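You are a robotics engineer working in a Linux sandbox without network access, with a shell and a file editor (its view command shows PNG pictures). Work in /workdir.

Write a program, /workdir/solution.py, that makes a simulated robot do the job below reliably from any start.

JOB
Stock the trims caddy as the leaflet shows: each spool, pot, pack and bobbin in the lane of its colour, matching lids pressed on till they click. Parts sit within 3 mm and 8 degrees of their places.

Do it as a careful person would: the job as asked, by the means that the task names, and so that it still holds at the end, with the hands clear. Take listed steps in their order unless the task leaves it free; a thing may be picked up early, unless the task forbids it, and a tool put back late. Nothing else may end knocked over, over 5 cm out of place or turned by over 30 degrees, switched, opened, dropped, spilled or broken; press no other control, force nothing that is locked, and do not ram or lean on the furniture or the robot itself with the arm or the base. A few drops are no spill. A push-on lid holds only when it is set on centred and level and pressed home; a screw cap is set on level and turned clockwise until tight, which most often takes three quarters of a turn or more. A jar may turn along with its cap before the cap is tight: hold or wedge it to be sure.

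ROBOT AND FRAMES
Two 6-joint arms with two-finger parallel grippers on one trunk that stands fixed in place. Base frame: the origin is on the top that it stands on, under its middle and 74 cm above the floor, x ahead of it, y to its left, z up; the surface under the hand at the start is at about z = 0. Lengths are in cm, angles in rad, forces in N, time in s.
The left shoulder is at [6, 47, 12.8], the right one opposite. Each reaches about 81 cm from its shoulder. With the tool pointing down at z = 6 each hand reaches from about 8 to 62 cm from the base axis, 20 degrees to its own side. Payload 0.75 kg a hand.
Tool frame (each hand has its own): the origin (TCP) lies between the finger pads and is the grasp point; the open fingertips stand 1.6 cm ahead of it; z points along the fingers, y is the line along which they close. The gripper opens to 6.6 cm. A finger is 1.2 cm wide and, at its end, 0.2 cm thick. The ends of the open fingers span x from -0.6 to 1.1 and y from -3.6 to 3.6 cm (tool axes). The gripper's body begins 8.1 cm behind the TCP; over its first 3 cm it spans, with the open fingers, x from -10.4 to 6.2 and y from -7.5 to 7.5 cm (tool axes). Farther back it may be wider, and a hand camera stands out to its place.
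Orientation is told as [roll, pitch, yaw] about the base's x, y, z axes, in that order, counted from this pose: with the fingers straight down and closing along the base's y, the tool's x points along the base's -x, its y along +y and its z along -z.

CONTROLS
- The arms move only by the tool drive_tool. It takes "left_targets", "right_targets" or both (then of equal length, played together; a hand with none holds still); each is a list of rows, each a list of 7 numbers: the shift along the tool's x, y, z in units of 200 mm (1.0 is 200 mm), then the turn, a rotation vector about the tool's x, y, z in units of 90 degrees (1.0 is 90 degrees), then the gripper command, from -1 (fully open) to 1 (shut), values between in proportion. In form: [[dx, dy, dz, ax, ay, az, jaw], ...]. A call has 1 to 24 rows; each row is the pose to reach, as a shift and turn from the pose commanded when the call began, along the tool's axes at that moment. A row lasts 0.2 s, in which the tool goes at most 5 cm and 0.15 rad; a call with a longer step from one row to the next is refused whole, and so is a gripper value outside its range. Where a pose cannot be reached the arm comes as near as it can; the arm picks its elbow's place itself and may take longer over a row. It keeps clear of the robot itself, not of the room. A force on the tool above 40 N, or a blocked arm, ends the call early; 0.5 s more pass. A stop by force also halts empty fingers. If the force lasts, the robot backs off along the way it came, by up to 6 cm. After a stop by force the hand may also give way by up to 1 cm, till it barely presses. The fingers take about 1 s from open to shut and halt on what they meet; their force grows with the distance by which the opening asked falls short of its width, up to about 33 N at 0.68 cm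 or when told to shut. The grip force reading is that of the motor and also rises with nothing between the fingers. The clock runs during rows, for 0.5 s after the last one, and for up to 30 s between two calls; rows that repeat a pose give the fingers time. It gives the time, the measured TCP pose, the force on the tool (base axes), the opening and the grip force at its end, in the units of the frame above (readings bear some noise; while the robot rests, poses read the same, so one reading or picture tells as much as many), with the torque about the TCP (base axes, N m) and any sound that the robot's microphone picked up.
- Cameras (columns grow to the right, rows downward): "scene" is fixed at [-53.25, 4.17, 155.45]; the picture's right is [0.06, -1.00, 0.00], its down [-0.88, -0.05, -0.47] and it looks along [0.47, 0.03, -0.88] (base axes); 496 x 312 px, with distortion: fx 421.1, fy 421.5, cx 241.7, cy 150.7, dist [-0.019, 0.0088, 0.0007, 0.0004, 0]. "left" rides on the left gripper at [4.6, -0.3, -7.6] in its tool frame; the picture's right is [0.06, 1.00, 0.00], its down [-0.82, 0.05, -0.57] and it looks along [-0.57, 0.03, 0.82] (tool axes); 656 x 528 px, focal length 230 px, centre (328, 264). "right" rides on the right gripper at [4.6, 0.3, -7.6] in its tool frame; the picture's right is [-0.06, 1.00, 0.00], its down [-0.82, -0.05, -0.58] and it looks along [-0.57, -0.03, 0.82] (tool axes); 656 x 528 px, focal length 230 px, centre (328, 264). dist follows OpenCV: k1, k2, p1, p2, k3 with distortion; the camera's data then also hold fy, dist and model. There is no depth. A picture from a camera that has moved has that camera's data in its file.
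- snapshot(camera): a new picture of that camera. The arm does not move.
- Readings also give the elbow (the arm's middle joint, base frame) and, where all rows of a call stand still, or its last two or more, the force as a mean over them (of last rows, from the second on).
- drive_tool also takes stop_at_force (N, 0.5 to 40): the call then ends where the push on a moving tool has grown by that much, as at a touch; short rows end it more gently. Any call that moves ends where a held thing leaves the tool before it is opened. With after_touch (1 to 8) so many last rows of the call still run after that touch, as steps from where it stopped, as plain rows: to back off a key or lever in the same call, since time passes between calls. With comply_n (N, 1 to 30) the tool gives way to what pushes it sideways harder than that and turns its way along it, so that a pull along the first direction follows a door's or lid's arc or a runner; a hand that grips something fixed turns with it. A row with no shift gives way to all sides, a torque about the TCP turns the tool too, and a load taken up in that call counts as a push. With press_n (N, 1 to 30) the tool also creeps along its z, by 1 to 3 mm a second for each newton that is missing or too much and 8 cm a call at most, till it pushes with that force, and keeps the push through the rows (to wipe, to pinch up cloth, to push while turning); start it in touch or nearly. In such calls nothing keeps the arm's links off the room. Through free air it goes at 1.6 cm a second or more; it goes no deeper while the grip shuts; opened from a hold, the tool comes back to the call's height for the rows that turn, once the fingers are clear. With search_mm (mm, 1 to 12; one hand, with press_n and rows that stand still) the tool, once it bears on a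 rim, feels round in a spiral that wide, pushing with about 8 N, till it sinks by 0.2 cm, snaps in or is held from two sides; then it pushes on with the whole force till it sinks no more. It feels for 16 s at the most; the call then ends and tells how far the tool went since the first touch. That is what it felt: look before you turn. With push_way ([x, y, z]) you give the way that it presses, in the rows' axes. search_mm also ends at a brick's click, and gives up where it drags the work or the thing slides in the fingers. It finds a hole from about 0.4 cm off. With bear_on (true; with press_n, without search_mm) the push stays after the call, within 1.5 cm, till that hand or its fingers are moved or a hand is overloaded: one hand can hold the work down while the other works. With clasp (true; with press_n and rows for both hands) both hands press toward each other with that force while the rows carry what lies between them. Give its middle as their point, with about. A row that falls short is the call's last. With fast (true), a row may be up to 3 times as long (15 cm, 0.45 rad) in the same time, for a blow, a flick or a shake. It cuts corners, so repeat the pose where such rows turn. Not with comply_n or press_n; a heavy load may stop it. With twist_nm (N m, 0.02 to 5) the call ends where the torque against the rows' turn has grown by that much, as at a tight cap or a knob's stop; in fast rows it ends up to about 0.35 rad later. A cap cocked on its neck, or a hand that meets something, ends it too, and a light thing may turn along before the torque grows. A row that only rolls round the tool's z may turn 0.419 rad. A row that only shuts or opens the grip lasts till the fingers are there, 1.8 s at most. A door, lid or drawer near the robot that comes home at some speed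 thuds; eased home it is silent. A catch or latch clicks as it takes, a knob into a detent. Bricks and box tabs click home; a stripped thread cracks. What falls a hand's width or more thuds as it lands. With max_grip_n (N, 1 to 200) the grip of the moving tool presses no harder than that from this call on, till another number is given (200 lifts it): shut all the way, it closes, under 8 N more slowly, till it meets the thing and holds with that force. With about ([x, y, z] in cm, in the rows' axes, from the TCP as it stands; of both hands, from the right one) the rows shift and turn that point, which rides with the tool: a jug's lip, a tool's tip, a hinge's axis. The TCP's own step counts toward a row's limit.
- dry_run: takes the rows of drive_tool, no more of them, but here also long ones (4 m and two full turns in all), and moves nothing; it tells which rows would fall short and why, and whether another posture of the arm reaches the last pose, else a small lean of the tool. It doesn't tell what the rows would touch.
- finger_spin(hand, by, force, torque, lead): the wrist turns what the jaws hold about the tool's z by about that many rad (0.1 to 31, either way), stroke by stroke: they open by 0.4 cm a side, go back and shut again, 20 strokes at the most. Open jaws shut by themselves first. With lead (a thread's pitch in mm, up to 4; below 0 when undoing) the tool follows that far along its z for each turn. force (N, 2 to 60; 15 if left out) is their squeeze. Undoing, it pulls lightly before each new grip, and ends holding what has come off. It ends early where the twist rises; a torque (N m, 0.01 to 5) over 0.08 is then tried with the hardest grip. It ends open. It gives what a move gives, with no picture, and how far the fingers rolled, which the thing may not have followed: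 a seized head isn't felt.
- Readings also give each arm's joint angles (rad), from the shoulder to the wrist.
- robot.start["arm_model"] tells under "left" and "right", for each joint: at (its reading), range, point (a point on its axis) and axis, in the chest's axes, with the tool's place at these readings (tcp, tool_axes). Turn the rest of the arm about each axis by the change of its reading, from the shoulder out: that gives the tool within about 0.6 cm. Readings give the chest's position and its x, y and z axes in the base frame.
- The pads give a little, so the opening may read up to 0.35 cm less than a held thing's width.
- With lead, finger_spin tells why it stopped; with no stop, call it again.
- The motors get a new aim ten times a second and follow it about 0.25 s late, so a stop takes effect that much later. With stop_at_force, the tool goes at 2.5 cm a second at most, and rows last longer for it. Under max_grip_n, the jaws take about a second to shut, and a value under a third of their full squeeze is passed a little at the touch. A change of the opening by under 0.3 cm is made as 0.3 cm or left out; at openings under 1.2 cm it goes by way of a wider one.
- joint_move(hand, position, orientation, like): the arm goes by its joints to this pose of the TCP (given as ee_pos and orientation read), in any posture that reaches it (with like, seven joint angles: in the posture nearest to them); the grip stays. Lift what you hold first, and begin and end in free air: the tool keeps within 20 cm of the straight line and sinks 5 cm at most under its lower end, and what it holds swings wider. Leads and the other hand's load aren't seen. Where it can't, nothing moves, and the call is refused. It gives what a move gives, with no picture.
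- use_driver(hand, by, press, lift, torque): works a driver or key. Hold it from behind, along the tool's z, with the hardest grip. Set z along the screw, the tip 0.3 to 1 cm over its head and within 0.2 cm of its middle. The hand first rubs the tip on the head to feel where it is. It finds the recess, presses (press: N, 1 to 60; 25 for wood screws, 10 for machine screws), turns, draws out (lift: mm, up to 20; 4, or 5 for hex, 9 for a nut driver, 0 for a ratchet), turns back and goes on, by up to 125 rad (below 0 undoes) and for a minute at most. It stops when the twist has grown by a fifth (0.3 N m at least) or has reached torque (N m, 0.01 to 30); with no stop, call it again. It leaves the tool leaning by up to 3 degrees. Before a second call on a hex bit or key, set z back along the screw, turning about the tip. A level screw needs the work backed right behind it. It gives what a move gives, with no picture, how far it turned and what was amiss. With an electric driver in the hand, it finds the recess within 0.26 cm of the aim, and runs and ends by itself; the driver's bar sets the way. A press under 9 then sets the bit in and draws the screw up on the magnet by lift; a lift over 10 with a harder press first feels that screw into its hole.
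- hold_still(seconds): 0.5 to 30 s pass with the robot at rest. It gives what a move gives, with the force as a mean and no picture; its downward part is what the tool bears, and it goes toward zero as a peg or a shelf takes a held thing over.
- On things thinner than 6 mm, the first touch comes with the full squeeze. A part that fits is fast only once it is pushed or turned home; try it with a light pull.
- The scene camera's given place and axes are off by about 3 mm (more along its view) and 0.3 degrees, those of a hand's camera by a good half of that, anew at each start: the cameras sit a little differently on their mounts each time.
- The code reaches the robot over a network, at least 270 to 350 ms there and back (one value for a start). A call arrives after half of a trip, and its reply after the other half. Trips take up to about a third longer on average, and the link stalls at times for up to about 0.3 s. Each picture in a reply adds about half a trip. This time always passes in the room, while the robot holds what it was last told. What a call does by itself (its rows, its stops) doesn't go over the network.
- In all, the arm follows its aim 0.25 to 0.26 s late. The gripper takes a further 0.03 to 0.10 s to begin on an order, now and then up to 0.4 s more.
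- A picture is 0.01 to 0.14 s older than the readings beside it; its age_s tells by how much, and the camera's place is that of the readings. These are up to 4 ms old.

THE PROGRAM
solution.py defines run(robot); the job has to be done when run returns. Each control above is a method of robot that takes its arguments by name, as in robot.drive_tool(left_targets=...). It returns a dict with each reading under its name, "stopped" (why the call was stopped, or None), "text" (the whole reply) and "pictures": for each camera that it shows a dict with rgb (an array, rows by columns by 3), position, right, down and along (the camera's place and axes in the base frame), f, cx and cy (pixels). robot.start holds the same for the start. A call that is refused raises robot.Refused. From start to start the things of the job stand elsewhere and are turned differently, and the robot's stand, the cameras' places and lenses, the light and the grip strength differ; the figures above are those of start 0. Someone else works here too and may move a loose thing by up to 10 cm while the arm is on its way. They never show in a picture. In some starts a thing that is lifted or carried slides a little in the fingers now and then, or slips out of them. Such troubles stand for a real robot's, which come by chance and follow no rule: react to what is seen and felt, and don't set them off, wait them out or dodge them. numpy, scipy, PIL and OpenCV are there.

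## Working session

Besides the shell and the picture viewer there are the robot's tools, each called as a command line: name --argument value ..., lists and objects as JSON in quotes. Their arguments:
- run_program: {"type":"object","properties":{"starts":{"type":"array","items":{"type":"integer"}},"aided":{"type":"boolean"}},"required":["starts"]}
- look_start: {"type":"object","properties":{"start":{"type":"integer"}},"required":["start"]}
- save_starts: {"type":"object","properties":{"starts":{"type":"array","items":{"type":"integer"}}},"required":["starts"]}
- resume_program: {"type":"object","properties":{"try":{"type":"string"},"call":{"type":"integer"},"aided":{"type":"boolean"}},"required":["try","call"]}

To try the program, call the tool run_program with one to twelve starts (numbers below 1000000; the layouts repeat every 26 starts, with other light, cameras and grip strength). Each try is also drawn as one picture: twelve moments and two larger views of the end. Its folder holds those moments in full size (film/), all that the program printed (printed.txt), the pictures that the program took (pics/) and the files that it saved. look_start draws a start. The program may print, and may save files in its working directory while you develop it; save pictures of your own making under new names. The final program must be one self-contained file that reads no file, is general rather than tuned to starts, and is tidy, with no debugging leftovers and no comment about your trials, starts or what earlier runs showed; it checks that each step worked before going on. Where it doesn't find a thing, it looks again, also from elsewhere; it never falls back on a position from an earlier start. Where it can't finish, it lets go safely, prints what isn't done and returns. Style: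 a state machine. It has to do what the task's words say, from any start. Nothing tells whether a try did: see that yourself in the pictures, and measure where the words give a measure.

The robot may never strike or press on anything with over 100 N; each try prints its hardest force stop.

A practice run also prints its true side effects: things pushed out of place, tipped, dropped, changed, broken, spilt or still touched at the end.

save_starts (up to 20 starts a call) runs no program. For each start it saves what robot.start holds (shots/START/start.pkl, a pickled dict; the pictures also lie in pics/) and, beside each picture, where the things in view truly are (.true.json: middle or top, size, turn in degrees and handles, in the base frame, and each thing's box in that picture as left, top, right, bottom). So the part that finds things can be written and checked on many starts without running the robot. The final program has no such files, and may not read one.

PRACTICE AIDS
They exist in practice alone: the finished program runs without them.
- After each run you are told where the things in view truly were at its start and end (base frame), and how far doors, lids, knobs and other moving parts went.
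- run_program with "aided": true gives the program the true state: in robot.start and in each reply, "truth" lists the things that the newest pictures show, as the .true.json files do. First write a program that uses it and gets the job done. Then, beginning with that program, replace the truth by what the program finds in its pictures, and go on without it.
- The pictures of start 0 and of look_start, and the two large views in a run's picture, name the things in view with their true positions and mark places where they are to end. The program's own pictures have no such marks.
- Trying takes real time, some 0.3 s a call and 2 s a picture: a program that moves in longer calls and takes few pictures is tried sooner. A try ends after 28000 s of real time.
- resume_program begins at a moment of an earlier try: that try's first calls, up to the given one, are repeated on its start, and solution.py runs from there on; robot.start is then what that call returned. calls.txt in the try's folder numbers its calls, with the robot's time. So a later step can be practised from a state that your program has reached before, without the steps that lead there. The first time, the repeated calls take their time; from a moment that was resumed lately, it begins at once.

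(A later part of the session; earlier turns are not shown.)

```bash
cd /workdir; cat src/c_landmarks.py src/d_shapes.py src/e_arm.py
```

```text
# ---------------------------------------------------------------- the caddy and the boards

COLOURS = ("black", "pink", "white")
LANES = {"black": -8.2, "pink": 0.0, "white": 8.2}
COLOUR_KINDS = {"black": BLACK, "pink": PINK, "white": GREY}
CADDY_HALF, CADDY_TOP, LANE_HALF = np.array([12.5, 10.5]), 1.8, np.array([3.41, 10.1])
PIN_Y, PIN_HEIGHT, PIN_RADIUS = -8.4, 1.6, 0.26
PEG_Y, PEG_HEIGHT, PEG_RADIUS = 7.5, 4.0, 0.35
RING_Y, RING_HEIGHT, RING_INNER, RING_OUTER = 0.8, 1.04, 2.04, 2.455
SLOT_Y, SLOT_HEIGHT, SLOT_INNER, SLOT_OUTER = -4.6, 1.32, np.array([2.665, 0.865]), np.array([3.095, 1.29])
BOARD_HALF, BOARD_TOP = np.array([13.5, 11.0]), 0.8


class Landmark:
    """A flat thing of known look that lies level on the table. Its frame is at the middle of its top."""

    height = channel = turns = edges = swatches = None

    def __init__(self):
        self.pose = None

    def outline(self, eye):
        return self.edges[:, :3], self.edges[:, 3:]

    def lay(self, x, y, yaw):
        return frame(turn(2, yaw), np.stack(np.broadcast_arrays(x, y, self.height), -1))

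    def likeness(self, views, masks, poses, thinning=1):
        """How well the colours in the views suit each pose."""
        points, kinds, weights = (values[::thinning] for values in self.swatches)
        stakes = 0.4 * np.maximum(weights, 0) * (kinds != WOOD)
        total = np.zeros(len(poses))
        for view, mask in zip(views, masks):
            visible = np.where(mask > 0, view.kinds, HIDDEN)
            for k in range(0, len(poses), 1000):
                seen = view.read(visible, view.project(carry(poses[k:k + 1000], points))[0], HIDDEN)
                total[k:k + 1000] += (seen == kinds) @ weights - (seen != HIDDEN) @ stakes
        return total

    def search(self, views, masks, xs, ys):
        """The level pose within the given ranges that suits the views best."""
        poses = self.lay(*grid(span(*xs, 2.0), span(*ys, 2.0), np.arange(0, self.turns, 0.26)).T)
        best = poses[np.argsort(-self.likeness(views, masks, poses, 7))[:12]]
        return climb(lambda T: self.likeness(views, masks, T), best, np.array([1.5, 1.5, 0, 0, 0, 0.15]), 7, 60)[0]

    def sight(self, view, mask, pose, doubt):
        """Fit it in one view, from a pose that may be off by about doubt cm."""
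        spread = doubt * np.array([1, 1, 0.6, 0.03, 0.03, 0.04])
        start = pose
        if doubt > 0.3:
            def score(poses):
                return self.likeness([view], [mask], poses) - 2 * ((step_between(pose, poses) / spread) ** 2).sum(1)
            start = climb(score, pose, spread, 12, 80)[0]
        return fit_outline(self.outline, [view], [mask], start, spread, (6, 4, 3, 2, 2), self.channel, anchor=pose)


class Board(Landmark):
    height, channel, turns = BOARD_TOP, (-1.7, 1.7, 0.0), np.pi
    edges = rectangle(0, 0, 0, *BOARD_HALF, 0.5)

    def __init__(self):
        super().__init__()
        inside = np.vstack([rectangle(0, 0, 0, *(BOARD_HALF - inset), 1.3)[:, :3] for inset in (0.2, 0.8, 2.0, 5.0)])
        outside = np.vstack([rectangle(0, 0, 0, *(BOARD_HALF + out), 1.3)[:, :3] for out in (0.2, 0.8, 2.0)])
        self.swatches = (np.vstack([inside, outside]), np.full(len(inside) + len(outside), GREEN),
                         np.r_[np.ones(len(inside)), np.full(len(outside), -0.8)])


class Caddy(Landmark):
    height, channel, turns = CADDY_TOP, (0.15, 1.1, -1.25), 2 * np.pi

    def __init__(self):
        super().__init__()
        edges = [rectangle(0, 0, -0.12, *(CADDY_HALF - 0.03), 0.5)]
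        wood = [rectangle(0, 0, 0, *(CADDY_HALF - 0.2), 1.2)]
        patches = []
        for colour, x in LANES.items():
            edges += [reverse(rectangle(x, 0, 0, *LANE_HALF, 0.5)),
                      circle(x, RING_Y, RING_HEIGHT, RING_OUTER, 36),
                      reverse(circle(x, RING_Y, RING_HEIGHT, RING_INNER, 36)),
                      rectangle(x, SLOT_Y, SLOT_HEIGHT, *SLOT_OUTER, 0.5),
                      reverse(rectangle(x, SLOT_Y, SLOT_HEIGHT, *SLOT_INNER, 0.5))]
            wood += [circle(x, RING_Y, RING_HEIGHT, (RING_INNER + RING_OUTER) / 2, 20),
                     rectangle(x, SLOT_Y, SLOT_HEIGHT, *(SLOT_INNER + SLOT_OUTER) / 2, 0.9),
                     rectangle(x, 0, 0, LANE_HALF[0] + 0.35, LANE_HALF[1] + 0.15, 1.2)]
            lane = grid(x + span(-3.1, 3.1, 1.3), np.r_[span(-9.8, -7, 1.4), -2.5, span(4, 9.8, 1.5)], [0])
            patches.append((lane, COLOUR_KINDS[colour], 0.4 if colour == "white" else 1.0))
            if colour != "white":
                patches.append((grid(x + span(-3, 3, 1.2), [-14, -12, 12, 14], [0]), COLOUR_KINDS[colour], -1.0))
        patches += [(np.vstack(wood)[:, :3], WOOD, 1.5),
                    (rectangle(0, 0, -1, *(CADDY_HALF + 1.2), 1.5)[:, :3], WOOD, -1.0)]
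        self.edges = np.vstack(edges)
        self.swatches = (np.vstack([points for points, _, _ in patches]),
                         np.concatenate([np.full(len(points), kind) for points, kind, _ in patches]),
                         np.concatenate([np.full(len(points), weight) for points, _, weight in patches]))

    def lane(self, colour):
        return carry(self.pose, box_corners((*-LANE_HALF, 0), (*LANE_HALF, 0)) + (LANES[colour], 0, 0))

    def outline(self, eye):
        """Its edges between wood and paint, less those behind the walls of the rings and slots."""
        points = self.edges[:, :3]
        rise = (eye - points) / np.maximum(eye[2] - points[:, 2:], 0.1)
        hidden = np.zeros(len(points), bool)
        for z in (0.4, 0.8, RING_HEIGHT, SLOT_HEIGHT):
            x, y = (points + rise * (z - points[:, 2:]))[:, :2].T
            x = abs(x - np.clip(np.rint(x / LANES["white"]), -1, 1) * LANES["white"])
            wall = (x < SLOT_OUTER[0] + 0.15) & (abs(y - SLOT_Y) < SLOT_OUTER[1] + 0.15)
            wall |= (np.hypot(x, y - RING_Y) < RING_OUTER + 0.15) & (z <= RING_HEIGHT)
            hidden |= wall & (points[:, 2] < z - 0.1)
        return points[~hidden], self.edges[~hidden, 3:]


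class Leaflet(Landmark):
    """The white sheet that leans at the back. Its frame is at the middle of its foot, with x pointing behind it."""

    height, lean = 0.0, 0.47

    def likeness(self, views, masks, poses, thinning=1):
        """How much lighter the views are just inside its border than just outside."""
        foot, side = span(-20, 20, 1.5), span(1, 16, 1.5)
        inside = np.vstack([grid([0], foot, [0.4]), grid([0], [-20.6, 20.6], side)]) @ turn(1, self.lean).T
        outside = np.vstack([grid([-0.8], foot, [0]), grid([0], [-21.8, 21.8], side) @ turn(1, self.lean).T])
        total = np.zeros(len(poses))
        for view, mask in zip(views, masks):
            level = np.where((mask > 0) & (view.kinds == GREY), cv2.blur(view.rgb[..., 1], (3, 3)), np.nan)
            paper, around = (view.read(level, view.project(carry(poses, points[::thinning]))[0], np.nan)
                             for points in (inside, outside))
            total += np.nansum(np.clip(paper / around - 1.05, -0.1, 0.2), 1)
        return total

    def search(self, views, masks, xs, ys):
        poses = self.lay(*grid(span(*xs, 0.7), span(*ys, 2.0), span(-0.15, 0.15, 0.05)).T)
        best = poses[np.argsort(-self.likeness(views, masks, poses, 2))[:12]]
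        return climb(lambda T: self.likeness(views, masks, T), best, np.array([0.7, 2, 0, 0, 0, 0.03]), 8, 80)[0]


@dataclass
class Sighting:
    arm: object
    q: np.ndarray
    landmark: Landmark
    relative: np.ndarray
    weight: np.ndarray

    @classmethod
    def of(cls, view, landmark, fit):
        seen = np.linalg.inv(fit.information / 2 + 1e-3 * np.eye(6))
        spread = seen + np.diag(np.array([0.05, 0.05, 0.05, 0.002, 0.002, 0.002]) ** 2)
        return cls(view.arm, view.q, landmark, invert(view.pose) @ fit.pose, np.linalg.cholesky(np.linalg.inv(spread)))


def calibrate(sightings):
    """Find the arms' offsets and the landmarks' poses that explain all sightings best."""
    arms = list({s.arm: None for s in sightings})
    landmarks = list({s.landmark: None for s in sightings})
    groups = [[s for s in sightings if s.arm is arm] for arm in arms]

    def unpack(x):
        offsets = x[:18 * len(arms)].reshape(-1, 18) * Calibration.SPREAD
        places = x[18 * len(arms):].reshape(-1, 3)
        return ([Calibration(arm.side, values) for arm, values in zip(arms, offsets)],
                {mark: mark.lay(*place) for mark, place in zip(landmarks, places)})

    def residuals(x):
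        calibrations, poses = unpack(x)
        errors = [x[:18 * len(arms)]]
        for arm, calibration, group in zip(arms, calibrations, groups):
            cameras = calibration.pose(np.array([s.q for s in group])) @ arm.mount
            steps = step_between(cameras @ np.array([s.relative for s in group]),
                                 np.array([poses[s.landmark] for s in group]))
            scaled = np.einsum("ni,nij->nj", steps, np.array([s.weight for s in group]))
            errors.append((scaled / (1 + (scaled ** 2).sum(1, keepdims=True) / 12) ** 0.35).ravel())
        return np.concatenate(errors)

    start = np.concatenate([arm.calibration.offsets / Calibration.SPREAD for arm in arms]
                           + [[*mark.pose[:2, 3], heading(mark.pose)] for mark in landmarks])
    calibrations, poses = unpack(least_squares(residuals, start, max_nfev=25, ftol=1e-4).x)
    for arm, calibration in zip(arms, calibrations):
        arm.calibration = calibration
    for mark, pose in poses.items():
        mark.pose = pose


# ---------------------------------------------------------------- the shapes of things

class Block:
    """A box, centred on its frame."""

    def __init__(self, *half):
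        self.half = np.array(half, float)
        self.corners = box_corners(-self.half, self.half)
        pairs = [(a, b) for a in self.corners for b in self.corners if (a < b).sum() == 1 and (a <= b).all()]
        self.skin = np.vstack([segment(a, b, max(0.5, self.half.max() / 6))[:, :3] for a, b in pairs])
        self.edges = np.vstack([segment(a, b, max(0.17, self.half.max() / 20), 0.15 * self.half.min())
                                for a, b in pairs])

    @cached_property
    def facets(self):
        """Small patches that tile its surface: middle, normal and area of each."""
        patches = []
        for axis, sign in product(range(3), (-1, 1)):
            cuts = [cells(-half, half, 0.55) for half in self.half]
            cuts[axis] = [sign * self.half[axis]]
            points = grid(*cuts)
            area = 4 * self.half.prod() / self.half[axis] / len(points)
            patches.append(np.c_[points, np.tile([*sign * np.eye(3)[axis], area], (len(points), 1))])
        return np.vstack(patches)

    def distance(self, points):
        beyond = abs(points) - self.half
        return np.linalg.norm(np.maximum(beyond, 0), axis=-1) + np.minimum(beyond.max(-1), 0)

    def outline(self, eye):
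        points = self.edges[:, :3]
        facing = (abs(points) > self.half - 1e-6) & (np.sign(points) * (eye - points) > 0)
        return points[facing.any(1)], self.edges[facing.any(1), 3:]


class Round:
    """A stack of cylinders (radius, bottom, top) about its frame's z axis, with the rims (radius, z) that show."""

    def __init__(self, sections, rims=()):
        self.sections = np.array(sections, float)
        radius, height = self.sections[:, 0].max(), self.sections[:, 2].max()
        self.half = np.array([radius, radius, height])
        self.corners = np.vstack([circle(0, 0, z, radius, 16)[:, :3] for z in (-height, height)])
        self.skin = np.vstack([circle(0, 0, z, radius, 20)[:, :3] for z in span(-height, height, 0.7)])
        self.edges = np.vstack([np.zeros((0, 6))] + [circle(0, 0, z, r, int(16 + 22 * r)) for r, z in rims])

    @cached_property
    def facets(self):
        radius, _, height = self.half
        area = np.pi * radius * (2 * radius + 4 * height) / 190
        ends, sides = round(np.pi * radius ** 2 / area), round(4 * np.pi * radius * height / area)
        order = np.arange(ends + sides) + 0.5
        spokes = turn(2, order * np.pi * (3 - 5 ** 0.5))[:, :, 0]
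        disc = spokes[:ends] * radius * np.sqrt(order[:ends, None] / ends)
        wall = spokes[:sides] * radius + UP * height * (2 * order[:sides, None] / sides - 1)
        points = np.vstack([disc + height * UP, disc - height * UP, wall])
        normals = np.vstack([np.tile(UP, (ends, 1)), np.tile(-UP, (ends, 1)), spokes[:sides]])
        return np.c_[points, normals, np.full(len(points), area)]

    def distance(self, points):
        out, up = np.hypot(points[..., 0], points[..., 1]) - self.half[0], abs(points[..., 2]) - self.half[2]
        return np.hypot(np.maximum(out, 0), np.maximum(up, 0)) + np.minimum(np.maximum(out, up), 0)

    def outline(self, eye):
        edges, away = [self.edges], np.hypot(*eye[:2])
        for radius, bottom, top in self.sections:
            if top - bottom > 0.7 and away > radius:
                for angle in np.arctan2(eye[1], eye[0]) + np.arccos(radius / away) * np.array([-1, 1]):
                    x, y = radius * np.cos(angle), radius * np.sin(angle)
                    edges.append(segment((x, y, bottom), (x, y, top), 0.22, 0.2))
        edges = np.vstack(edges)
        points, rays = edges[:, :3], eye - edges[:, :3]
        nearest = -(points * rays)[:, :2].sum(1) / ((rays[:, :2] ** 2).sum(1) + 1e-9)
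        climb_rate = np.where(abs(rays[:, 2]) < 1e-6, 1e-6, rays[:, 2])
        hidden = np.zeros(len(edges), bool)
        for radius, bottom, top in self.sections:
            enter, leave = np.sort([(z - points[:, 2]) / climb_rate for z in (bottom + 0.003, top - 0.003)], 0)
            closest = points + rays * np.clip(nearest, np.maximum(enter, 0), leave)[:, None]
            hidden |= (leave > 0) & (np.hypot(closest[:, 0], closest[:, 1]) < radius - 0.003)
        return points[~hidden], edges[~hidden, 3:]


def rod(radius, length):
    return Round([(radius, -length / 2, length / 2)])


SHAPES = {
    "bobbin": Round([(1.345, -0.5, 0.5)], [(1.345, 0.5), (1.345, -0.45), (0.32, 0.5), (0.32, -0.5)]),
    "pot": Round([(2.0, -1.65, 1.0), (1.8, 1.0, 1.65)], [(2.0, -1.62), (2.0, 1.0), (1.8, 1.65), (1.59, 1.65)]),
    "lid": Round([(2.052, -0.52, 0.37), (1.965, 0.37, 0.52)], [(2.052, -0.52), (2.052, 0.37), (1.965, 0.52)]),
    "pack": Block(2.6, 0.79, 2.09),
    "spool": Round([(1.79, -2.9, -2.75), (1.72, -2.75, 2.75), (1.79, 2.75, 2.9)],
                   [(1.79, 2.9), (1.79, -2.82), (0.405, 2.9), (0.405, -2.9)]),
}


@dataclass(eq=False)
class Body:
    shape: object
    pose: np.ndarray

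    def distance(self, points):
        return self.shape.distance((points - self.pose[:3, 3]) @ self.pose[:3, :3])

    def skin(self):
        return carry(self.pose, self.shape.skin)


def standing(shape, base):
    return Body(shape, base @ shift(z=shape.half[2]))


def link(start, end, radius):
    along = unit(end - start)
    across = unit(np.cross(along, (0.1, 1, 0.01)))
    axes = np.c_[across, np.cross(along, across), along]
    return Body(rod(radius, np.linalg.norm(end - start) + radius), frame(axes, (start + end) / 2))


# ---------------------------------------------------------------- driving an arm

OPEN = 6.6
# Half the play that friction leaves between each joint and its command.
PLAY = np.array([2.3, 13.0, 6.5, 3.0, 3.5, 4.0]) / 1000
# The hand behind the fingers, as opposite corners of boxes in the tool frame: rail, bracket, camera and motor.
HAND_BOXES = np.array([[[-2.3, -7.5, -10.5], [2.3, 7.5, -8.1]], [[-10.8, -2.1, -13.0], [-3.5, 2.1, -9.6]],
                       [[3.2, -2.5, -11.2], [6.2, 2.5, -7.9]], [[-3.3, -3.3, -17.0], [3.3, 3.3, -12.0]]])


class Setback(Exception):
    """A step did not work out."""


class Arm:
    def __init__(self, robot, side):
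        self.robot, self.side, self.shoulder = robot, side, SHOULDERS[side]
        self.calibration = Calibration(side)
        self.opening, self.adrift, self.snapped = OPEN, True, False
        self.note(robot.start)
        self.command, self.sag = self.q, np.zeros(6)
        picture = robot.start["pictures"][side]
        axes = Rotation.from_matrix(np.array([picture[k] for k in ("right", "down", "along")]).T).as_matrix()
        self.mount = invert(self.pose) @ frame(axes, picture["position"])
        self.table_colour = table_colour([picture["rgb"]])

    def note(self, reply):
        turned = Rotation.from_euler("xyz", reply[self.side + "_orientation"]).as_matrix()
        self.q = arm_joints(self.shoulder, frame(turned @ DOWNWARD, reply[self.side + "_ee_pos"]))
        self.gap = reply[self.side + "_finger_gap"]
        self.force = np.array(reply[self.side + "_wrist_force"])
        self.snapped |= any(sound in str(reply.get("heard")) for sound in ("snap", "click"))

    @property
    def pose(self):
        return self.calibration.pose(self.q)

    @property
    def holding(self):
        return self.opening == 0 and self.gap > 0.5

    def joint_points(self, q):
        """The bend in the upper arm, the elbow and the wrist."""
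        elbow, wrist, _ = arm_chain(self.shoulder, q)
        bend = elbow - (turn(2, q[..., 0]) @ turn(1, q[..., 1]))[..., 0] * UPPER_ARM[0]
        return bend, elbow, wrist

    def links(self):
        bend, elbow, wrist = self.joint_points(self.q)
        fingers = [[-2.4, -6, -8], [3.1, 6, FINGER_TIP]]
        boxes = [Body(Block(*(high - low) / 2), self.pose @ shift(*(high + low) / 2))
                 for low, high in np.vstack([HAND_BOXES, [fingers]])]
        return [link(self.shoulder, bend, 4.0), link(bend, wrist, 4.5)] + boxes

    def picture(self):
        return self.robot.snapshot(camera=self.side)["pictures"][self.side]

    def play(self, path, **options):
        """Run through joint angles, a row each. A stop is a setback, unless the options ask for contact."""
        before = self.q
        way = path[-1] - (path[-3] if len(path) > 2 else self.command)
        for k in range(0, len(path), 24):
            chunk = np.asarray(path[k:k + 24])
            steps = step_between(arm_chain(self.shoulder, self.command)[2], arm_chain(self.shoulder, chunk)[2])
            rows = np.c_[steps[:, :3] / 20, steps[:, 3:] / (np.pi / 2), np.full(len(steps), 1 - 2 * self.opening / OPEN)]
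            reply = self.robot.drive_tool(**{self.side + "_targets": rows.tolist()}, **options)
            self.note(reply)
            if reply["stopped"] or "press_n" in options:
                self.command, self.adrift = self.q, True
                if options:
                    return
                raise Setback(reply["stopped"].split(";")[0])
            self.command = chunk[-1]
        trail, moved = self.q - self.command, self.q - before
        trust = np.where(moved * way > 0, np.clip(abs(moved) / 0.004, 0, 0.6) + np.clip(abs(moved) / 0.2, 0, 0.4), 0)
        self.sag = self.sag + trust * (trail + np.sign(moved) * PLAY - self.sag)
        self.sag = np.clip(self.sag, trail - PLAY - 0.002, trail + PLAY + 0.002)

    def anchor(self):
        """Make the commanded pose known exactly, by sending the arm to where it is."""
        T = arm_chain(self.shoulder, self.q)[2]
        self.command, self.adrift = self.q, False
        angles = Rotation.from_matrix(T[:3, :3] @ DOWNWARD).as_euler("xyz")
        self.note(self.robot.joint_move(hand=self.side, position=T[:3, 3].tolist(), orientation=angles.tolist()))

    def follow(self, corners, speed=3.0, **options):
        """Glide through a list of joint angles at up to speed cm a row, easing in and out."""
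        corners = np.vstack([self.command, corners])
        dense = np.vstack([corners[:1]] + [np.linspace(a, b, 21)[1:] for a, b in zip(corners, corners[1:])])
        poses = arm_chain(self.shoulder, dense)[2]
        steps = step_between(poses[:-1], poses[1:])
        efforts = np.max([np.linalg.norm(steps[:, :3], axis=1) / speed,
                          np.linalg.norm(steps[:, 3:], axis=1) / min(0.125, 0.06 * speed),
                          abs(np.diff(dense, axis=0)).max(1) / 0.14], 0)
        progress = np.r_[0, np.cumsum(efforts + 1e-9)]
        count = int(np.ceil(progress[-1])) + (2 if progress[-1] > 1 else 0)
        paces = np.minimum(1, 0.4 * np.minimum(np.arange(count) + 1, count - np.arange(count)))
        while paces.sum() < progress[-1]:
            paces = np.insert(paces, len(paces) // 2, 1)
        marks = np.cumsum(paces) * progress[-1] / paces.sum()
        self.play(np.array([np.interp(marks, progress, joint) for joint in dense.T]).T, **options)

    def line(self, start, end):
        """Joint angles along the straight way between two tool poses."""
        step = step_between(start, end)
        count = int(max(np.linalg.norm(step[:3]) / 1.5, np.linalg.norm(step[3:]) / 0.1)) + 1
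        path = self.calibration.joints(start @ nudge(np.linspace(0, 1, count + 1)[1:, None] * step))
        if not np.isfinite(path).all():
            raise Setback("a pose is out of reach")
        return path

    def lead(self, goal, start):
        """The command that brings the joints from start to goal in spite of their friction."""
        way = goal - start
        return goal - np.where(abs(way) > 0.0007, self.sag - np.sign(way) * PLAY, self.q - self.command)

    def slide(self, target, speed=1.5, **options):
        """Move the tool along a straight line."""
        path = self.line(self.pose, target)
        self.follow([self.lead(q, before) for q, before in zip(path, np.vstack([self.q, path]))], speed, **options)

    def settle(self, target, within=0.18, tries=2):
        """Close the gap that friction leaves between the tool and its target."""
        for _ in range(tries):
            if distance(self.pose, target) < within:
                break
            self.slide(target, 0.3)

    def grip(self, opening):
        self.opening = opening
        self.play([self.command])

    def press(self, force, **options):
        """Push straight down."""
        self.play([self.command] * 5, press_n=force, push_way=(-self.pose[2, :3]).tolist(), **options)
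```

```bash
cd /workdir; cat src/f_scene.py src/g_finding.py
```

```text
# ---------------------------------------------------------------- what is known of the table

KINDS = ("bobbin", "pot", "lid", "pack", "spool")
# For each kind: its place along the lane, its middle's height over the caddy and how deep its foot goes in.
SEATS = {"bobbin": (PIN_Y, 0.5, PIN_HEIGHT), "pot": (RING_Y, 1.65, RING_HEIGHT), "lid": (RING_Y, 3.1, 0.72),
         "pack": (SLOT_Y, 2.09, SLOT_HEIGHT), "spool": (PEG_Y, 2.9, PEG_HEIGHT)}
FITTINGS = ((PIN_Y, rod(PIN_RADIUS, PIN_HEIGHT)), (RING_Y, rod(RING_OUTER, RING_HEIGHT)),
            (SLOT_Y, Block(*SLOT_OUTER, SLOT_HEIGHT / 2)), (PEG_Y, rod(PEG_RADIUS, PEG_HEIGHT)))
TRAY, BOARD, SHEET = Block(*CADDY_HALF, CADDY_TOP / 2), Block(*BOARD_HALF, BOARD_TOP / 2), Block(1.0, 21.0, 14.9)
STAND = [standing(rod(4.8, 10), shift()), standing(rod(3.0, 50), shift())] + [
    standing(shape, shift(*shoulder[:2])) for shoulder in SHOULDERS.values() for shape in (rod(11, 2.5), rod(6.8, 17))]
TABLE_XS, TABLE_HALF_WIDTH, WALL_BEHIND_LEAFLET = (3, 63), 69.5, 19


class Part(Body):
    """One of the things to stock. Its pose is None while it is not known where it is."""

    def __init__(self, kind, colour):
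        super().__init__(SHAPES[kind], None)
        self.kind, self.colour, self.name = kind, colour, f"{colour} {kind}"
        self.seat, self.depth = shift(LANES[colour], *SEATS[kind][:2]), SEATS[kind][2]
        self.seated, self.last_seen = False, None
        self.setbacks = self.searches = self.transfers = 0
        self.failed_grasps = []

    def lose(self):
        self.pose, self.last_seen, self.seated, self.searches = None, self.pose[:3, 3], False, 0


class Heap:
    """The cloth: a mound that rises from the patch of table that looks mauve from every side."""

    shape = None

    def __init__(self, views):
        xs, ys, zs = span(0, 70, 1), span(-80, 80, 1), span(0, 14, 1)
        points = grid(xs, ys, [0.5])
        mauve, seen = np.zeros(len(points)), np.zeros(len(points))
        for view in views:
            dull = np.uint8((view.kinds == PINK) & (vividness(view.rgb) < 0.21))
            dull = cv2.morphologyEx(cv2.medianBlur(dull, 7), cv2.MORPH_CLOSE, np.ones((9, 9), np.uint8))
            pixels, depth = view.project(points)
            telling = (view.read(view.mask() & (dull | (view.kinds != BLACK)), pixels) > 0) & (depth > 3)
            seen += telling
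            mauve += telling & (view.read(dull, pixels) > 0)
        patch = ((mauve >= 2) & (mauve > 0.8 * seen)).reshape(len(xs), len(ys))
        pieces = label(patch)[0]
        patch &= np.bincount(pieces.ravel())[pieces] > 70
        full = patch[..., None] & (zs <= np.minimum(0.8 * distance_transform_edt(patch), 7)[..., None])
        self.origin = np.array([xs[0], ys[0], 0])
        self.cells = grid(xs, ys, zs)[full.ravel()] if full.any() else np.array([[0, 0, -50.0]])
        self.field = distance_transform_edt(~full) - 0.3 if full.any() else np.full(full.shape, 10.0)

    def skin(self):
        return self.cells

    def distance(self, points):
        places = np.moveaxis(np.atleast_2d(points - self.origin), -1, 0)
        return map_coordinates(self.field, places, order=1, cval=10)


class Scene:
    def __init__(self, robot):
        self.arms = [Arm(robot, side) for side in ("right", "left")]
        self.parts = [Part(kind, colour) for kind in KINDS for colour in COLOURS]
        self.caddy, self.boards, self.leaflet, self.cloth = Caddy(), [], Leaflet(), None

    def look(self, arm):
        view = View(arm, arm.picture())
        for body in STAND + arm.links()[:1] + self.other(arm).links():
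            view.blank(view.clear, body.skin())
        return view

    def other(self, arm):
        return self.arms[1 - self.arms.index(arm)]

    def part(self, kind, colour):
        return next(part for part in self.parts if (part.kind, part.colour) == (kind, colour))

    def known(self, *left_out):
        return [part for part in self.parts if part.pose is not None and part not in left_out]

    def sides(self):
        """The table's right and left edge; close ones until the leaflet at its middle has been seen."""
        if self.leaflet.pose is None:
            return np.array([-58.0, 58.0])
        return self.leaflet.pose[1, 3] + TABLE_HALF_WIDTH * np.array([-1, 1])

    def sheet(self):
        if self.leaflet.pose is None:
            return []
        return [standing(SHEET, self.leaflet.pose @ frame(turn(1, Leaflet.lean)) @ shift(SHEET.half[0]))]

    def slabs(self):
        marks = [(self.caddy, TRAY)] + [(board, BOARD) for board in self.boards]
        return [Body(shape, mark.pose @ shift(z=-shape.half[2])) for mark, shape in marks if mark.pose is not None]

    def obstacles(self, arm, *left_out):
        walls = [Body(Block(80, 5, 60), shift(30, y + 5 * np.sign(y), 50)) for y in self.sides()]
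        bodies = STAND + walls + self.slabs() + self.sheet() + self.known(*left_out) + self.other(arm).links()
        if self.caddy.pose is not None:
            bodies += [standing(shape, self.caddy.pose @ shift(x, y)) for x in LANES.values() for y, shape in FITTINGS]
        if self.leaflet.pose is not None:
            bodies += [self.cloth, standing(Block(9.7, 21, 0.2), self.leaflet.pose @ shift(9.7)),
                       Body(Block(5, 80, 60), self.leaflet.pose @ shift(WALL_BEHIND_LEAFLET + 5, 0, 50))]
        return bodies

    def floor(self, points):
        """The height of the surface under each point."""
        height = np.zeros(points.shape[:-1])
        for slab in self.slabs():
            inside = (abs((points - slab.pose[:3, 3]) @ slab.pose[:3, :2]) < slab.shape.half[:2]).all(-1)
            height = np.maximum(height, inside * 2 * slab.shape.half[2])
        return height

    def gap_under(self, shape, poses):
        points = carry(poses, shape.corners)
        return (points[..., 2] - self.floor(points)).min(-1)

    def rest(self, shape, poses):
        """The poses, let down on to the surface under them."""
        return frame(p=-self.gap_under(shape, poses)[..., None] * UP) @ poses

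    def move_caddy(self, pose):
        """Take note of where the caddy now stands, with what it holds."""
        level = self.caddy.lay(*pose[:2, 3], heading(pose))
        for part in self.known():
            if part.seated:
                part.pose = level @ invert(self.caddy.pose) @ part.pose
        self.caddy.pose = level


# ---------------------------------------------------------------- finding the parts

ON_SIDE, ON_END, OVER = turn(0, np.pi / 2), turn(1, np.pi / 2), turn(0, np.pi)
# Shares of a model's edges that have to show for a fit to be believed, and to be beyond doubt.
FAIR, SURE = 0.45, 0.66


def smooth_level(level, usable):
    """The table's own brightness all over a picture, without what is lighter or darker on it."""
    small, usable = cv2.resize(level, None, fx=0.25, fy=0.25, interpolation=cv2.INTER_AREA), usable[2::4, 2::4]
    weight = usable.astype(np.float32)
    for _ in range(3):
        mean = (cv2.GaussianBlur(small * weight, (0, 0), 8) + 1e-3 * TABLE_LEVEL) / (
            cv2.GaussianBlur(weight, (0, 0), 8) + 1e-3)
        weight = np.float32(usable / (1 + ((small / mean - 1) / 0.1) ** 2) ** 2)
    return cv2.resize(mean, level.shape[::-1])


class Clues:
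    """How much each pixel of a view speaks for (100) or against (-100) a part of one colour.

    There are three maps: for faces that are turned sideways, for those turned up and for the mouth of a pot.
    """

    def __init__(self, view, colour, scene, others):
        self.view, kinds = view, view.kinds
        self.mask = view.mask(others + scene.sheet())
        grey, black = kinds == GREY, kinds == BLACK
        if colour == "pink":
            off_cloth = view.mask([scene.cloth]) > 0
            pink = np.where(off_cloth, 1, 2 * ramp(vividness(view.rgb), 0.17, 0.24) - 1)
            side = top = np.select([kinds == PINK, black], [pink, -0.3], -1)
            mouth = np.where(grey, -0.2, top)
        else:
            bare = view.mask(scene.slabs()) > 0
            level = cv2.GaussianBlur(view.rgb.mean(2, dtype=np.float32), (0, 0), 0.8)
            ratio = level / smooth_level(level, bare & grey)
            if colour == "black":
                side = np.where(black, 1, -1)
                top = np.where(grey, 0.6 - 1.6 * ramp(ratio, 0.6, 0.85), side)
                mouth = np.where(grey, -0.2, side)
            else:
                light = np.where(bare, ramp(ratio, 1.03, 1.17), 1)
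                grain = cv2.blur(abs(ratio - cv2.GaussianBlur(ratio, (0, 0), 2)), (7, 7))
                busy = np.where(bare, ramp(grain, 0.01, 0.035), 1)
                side, top, mouth = (np.select([grey, black], [values, -0.3], -1)
                                    for values in (light - 0.15, 2 * light - 1, 2 * busy - 1))
        telling = self.mask.copy()
        view.blank(telling, scene.caddy.lane(colour))
        self.maps = np.array([100 * cv2.GaussianBlur(np.float32(values * telling), (0, 0), 1.0)
                              for values in (side, top, mouth)]).astype(np.int8)

    def strike(self, body):
        """Leave out what a body that has been found hides."""
        self.view.blank(self.mask, body.skin())
        self.maps *= self.mask > 0

    def worth(self, point):
        """How good a look the view gives of things at a point; zero if they are hidden."""
        pixels, depth = self.view.project(point + box_corners([-1.5] * 3, [1.5] * 3))
        share = np.mean((self.view.read(self.mask, pixels) > 0) & (depth > 2))
        return share ** 2 / np.linalg.norm(point - self.view.eye)

    def cover(self, kind, poses, middle):
        """The area of the clues that a part covers at each pose and its whole area, in square cm as at middle."""
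        view, facets = self.view, SHAPES[kind].facets
        points, normals, areas = facets[:, :3], facets[:, 3:6], facets[:, 6]
        pixels, depth = view.project(carry(poses, points))
        eyes = carry(invert(poses), view.eye[None])[:, 0]
        facing = np.maximum(eyes @ normals.T - (points * normals).sum(1), 0)
        layer = (poses[:, 2, :3] @ normals.T > 0.55).astype(int)
        if kind == "pot":
            layer[:, normals[:, 2] > 0.5] = 2
        column, row = np.moveaxis(np.clip(np.rint(pixels).astype(int), 0, view.size - 1), -1, 0)
        scale = view.project(middle)[1] ** 3 / np.linalg.norm(middle - view.eye) / np.maximum(depth, 1) ** 3
        return np.array([self.maps[layer, row, column] * facing * scale / 100, facing * scale]) @ areas


def best_clues(clues, point, count):
    worths = np.array([clue.worth(point) for clue in clues])
    return [clues[k] for k in np.argsort(-worths)[:count] if worths[k] > 0.25 * worths.max()]


def spots(clues, xs, ys):
    """Places in the given ranges at which the views agree that something of the colour stands."""
    axes = span(*xs, 0.6), span(*ys, 0.6), span(0.8, 6.4, 0.8)
    points = grid(*axes)
    total, weights = np.zeros(len(points)), np.zeros(len(points))
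    for clue in clues:
        pixels, depth = clue.view.project(points)
        seen = (clue.view.read(clue.mask, pixels) > 0) & (depth > 3)
        weight = seen * np.minimum(1, 30 / np.linalg.norm(points - clue.view.eye, axis=1)) ** 3
        total += weight * clue.view.read(clue.maps[1:].max(0), pixels) / 100
        weights += weight
    votes = (total / (weights + 0.6)).reshape([len(axis) for axis in axes])
    votes = gaussian_filter1d(gaussian_filter1d(votes, 0.8, axis=0), 0.8, axis=1).ravel()
    points, votes = points[votes > 0.15], votes[votes > 0.15]
    found = []
    while len(points) and len(found) < 18:
        found.append(points[votes.argmax()])
        apart = np.linalg.norm((points - found[-1])[:, :2], axis=1) > 3.2
        points, votes = points[apart], votes[apart]
    return found


def attitudes(kind, count=8):
    """The ways in which a part can rest, each as a set of turns about the vertical."""
    yaws = turn(2, np.arange(count) * np.pi / count)
    if kind == "pack":
        return [yaws, yaws @ ON_SIDE, yaws @ ON_END]
    if kind in ("pot", "lid"):
        yaws = np.vstack([yaws, turn(2, np.pi) @ yaws])
    return [np.eye(3)[None], yaws @ ON_SIDE]


def match(scene, kind, clues, poses, spread=(0.7, 0.2)):
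    """The pose near one of the given ones at which a part covers the clues best."""
    middle = poses[:, :3, 3].mean(0)

    def score(crowd):
        afloat = np.maximum(abs(scene.gap_under(SHAPES[kind], crowd)) - 0.25, 0)
        return np.mean([clue.cover(kind, crowd, middle)[0] for clue in clues], 0) - 2 * afloat ** 2

    best = poses[np.argsort(-score(poses))[:6]]
    return climb(score, best, np.repeat(spread, 3) * (1, 1, 1, 1, 1, kind == "pack"), 9, 60)[0]


def sharpen(kind, clues, pose, spread=(0.3, 0.3, 0.3, 0.12, 0.12, 0.12), anchor=None):
    """Fit a part's edges, from a pose that is roughly right. The spread is along the base's axes."""
    return fit_outline(SHAPES[kind].outline, [clue.view for clue in clues], [clue.mask for clue in clues], pose,
                       covariance(pose, frame(p=pose[:3, 3]), spread), (5, 4, 3, 2, 2), slack=0.12 * (len(clues) > 1),
                       anchor=anchor)


def label_up(clues, pose):
    """A pack's pose, turned over if need be so that the wide line of its label is at the top."""
    lead = 0.0
    for clue in clues:
        eye = carry(invert(pose), clue.view.eye[None])[0]
        face = np.sign(eye[1]) * SHAPES["pack"].half[1]
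        level = np.log(cv2.GaussianBlur(clue.view.rgb[..., 1].astype(np.float32), (0, 0), 0.7) + 10)
        for side in (-1, 1):
            pixels = [clue.view.project(carry(pose, grid(side * span(1.45, 2.05, 0.1), [face], end * span(0.7, 1.5, 0.1))))[0]
                      for end in (1, -1)]
            if all(clue.view.read(clue.mask, patch).all() for patch in pixels):
                top, foot = (clue.view.read(level, patch).std() for patch in pixels)
                lead += (top - foot) * abs(eye[1]) ** 2 / np.linalg.norm(eye) ** 3
    return pose @ frame(OVER) if lead < 0 else pose


def levelled(scene, part, pose):
    """The pose laid exactly flat, if the part all but lies so on one surface."""
    faces = np.vstack([np.eye(3), -np.eye(3)]) if part.kind == "pack" else np.array([UP, -UP, unit(pose[2, :3] * (1, 1, 0))])
    upmost = pose[:3, :3] @ faces[np.argmax(faces @ pose[2, :3])]
    flat = frame(rotation(np.cross(upmost, UP)) @ pose[:3, :3], pose[:3, 3])
    return flat if upmost[2] > np.cos(0.1) and abs(scene.gap_under(part.shape, flat)) < 0.35 else pose


def identify(scene, parts, clues, spot):
    """The part that the clues round a spot suit best, and its fit."""
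    clues = best_clues(clues, spot, 6)
    places = spot + grid([-1, 0, 1], [-1, 0, 1], [0])
    merits = {}
    for part in parts if clues else ():
        for turns in attitudes(part.kind):
            starts = scene.rest(part.shape, frame(turns[:, None], places).reshape(-1, 4, 4))
            fit = sharpen(part.kind, clues, match(scene, part.kind, clues, starts))
            area, whole = np.mean([clue.cover(part.kind, fit.pose[None], spot)[:, 0] for clue in clues], 0)
            if area > 0.25 * whole and fit.support > FAIR:
                merits[fit.support ** 3 * area] = part, fit
    if not merits:
        return None
    part, fit = merits[max(merits)]
    if part.kind == "pack":
        fit.pose = label_up(clues, fit.pose)
    elif part.kind != "pot" and fit.pose[2, 2] < 0:
        fit.pose = fit.pose @ frame(OVER)
    return part, fit


def find(scene, views, xs, ys):
    """Give a pose to each missing part that the views show within the ranges."""
    for colour in COLOURS:
        def missing():
            return [part for part in scene.parts if part.colour == colour and part.pose is None]

        def taken(point):
            return any(part.distance(point) < 1.0 for part in scene.known() if part.colour == colour)

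        def accept(part, fit):
            if part.pose is None and not taken(fit.pose[:3, 3]):
                part.pose = levelled(scene, part, fit.pose)
                for clue in clues:
                    clue.strike(part)

        if not missing():
            continue
        clues = [Clues(view, colour, scene, scene.known()) for view in views]
        doubtful = []
        for spot in spots(clues, xs, ys):
            found = None if taken(spot) else identify(scene, missing(), clues, spot)
            if found and found[1].support > SURE:
                accept(*found)
            elif found:
                doubtful.append(found)
        for found in sorted(doubtful, key=lambda pair: -pair[1].support):
            accept(*found)


def track(scene, part, views):
    """Fit a part again, from where it is believed to be."""
    clues = [Clues(view, part.colour, scene, scene.known(part)) for view in views]
    rough = match(scene, part.kind, clues, part.pose[None], (0.5, 0.04))
    fits = [sharpen(part.kind, clues, start, (0.5, 0.5, 0.15, 0.03, 0.03, 0.1), part.pose) for start in (rough, part.pose)]
    return max(fits, key=lambda fit: fit.support)


def has_gone(scene, part, views):
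    """Whether several views have a good look at a part's place and it does not show there."""
    middle = part.pose[:3, 3]
    clues = best_clues([Clues(view, part.colour, scene, scene.known(part)) for view in views], middle, 4)
    if len(clues) < 2 or clues[1].worth(middle) < 1 / 45:
        return False
    return sharpen(part.kind, clues, match(scene, part.kind, clues, part.pose[None], (0.4, 0.04))).support < FAIR


def fit_held(part, view, hold):
    """Fit the part between the fingers, where it may have slid since it was at hold."""
    anchor, pinch = view.tool @ hold, view.tool @ shift(FINGER_MIDDLE, 0, 1.2)
    masks = [view.mask()]

    def fit(start, spread):
        return fit_outline(part.shape.outline, [view], masks, start, covariance(anchor, pinch, spread),
                           (7, 5, 3, 2, 2), anchor=anchor)

    firm = fit(anchor, (0.15, 0.08, 0.15, 0.02, 0.04, 0.02))
    starts = [shift(z=-drop) @ pinch @ frame(turn(1, swing)) @ invert(pinch) @ anchor
              for drop, swing in product((-0.4, 0, 0.4, 0.8), (-0.25, 0, 0.25))]
    slid = max((fit(start, (0.6, 0.08, 0.6, 0.03, 0.25, 0.03)) for start in starts), key=lambda fit: fit.support)
    return slid if slid.support > firm.support + 0.08 else firm


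def fit_seated(scene, part, view, caddy_pose):
    """Fit a part on its seat, allowing for it to stand too high. Where its colour is missing there is no support."""
    seat = caddy_pose @ part.seat
    masks = [view.mask([other for other in scene.known(part) if distance(other.pose, view.pose) < distance(seat, view.pose)])]
    hidden_below = part.depth * (part.kind in ("pot", "pack")) - part.seat[2, 3] - 0.01

    def outline(eye):
        points, tangents = part.shape.outline(eye)
        return points[points[:, 2] > hidden_below], tangents[points[:, 2] > hidden_below]

    down = fit_outline(outline, [view], masks, seat, (0.07, 0.07, 0.1, 0.02, 0.02, 0.02), (4, 3, 2, 2))
    high = fit_outline(outline, [view], masks, seat @ shift(z=0.5), (0.1, 0.1, 0.5, 0.1, 0.1, 0.04), (8, 6, 4, 3, 2, 2))
    fit = high if high.support > down.support + 0.1 else down
    inside = 0.9 * part.shape.facets[:, :3]
    pixels = view.project(carry(seat, inside[inside[:, 2] > hidden_below + 0.7]))[0]
    kinds = view.read(view.kinds, pixels[view.read(masks[0], pixels) > 0])
    if len(kinds) < 0.4 * len(pixels) or np.mean(kinds == WOOD) > 0.12:
        fit.support = 0.0
    return fit
```

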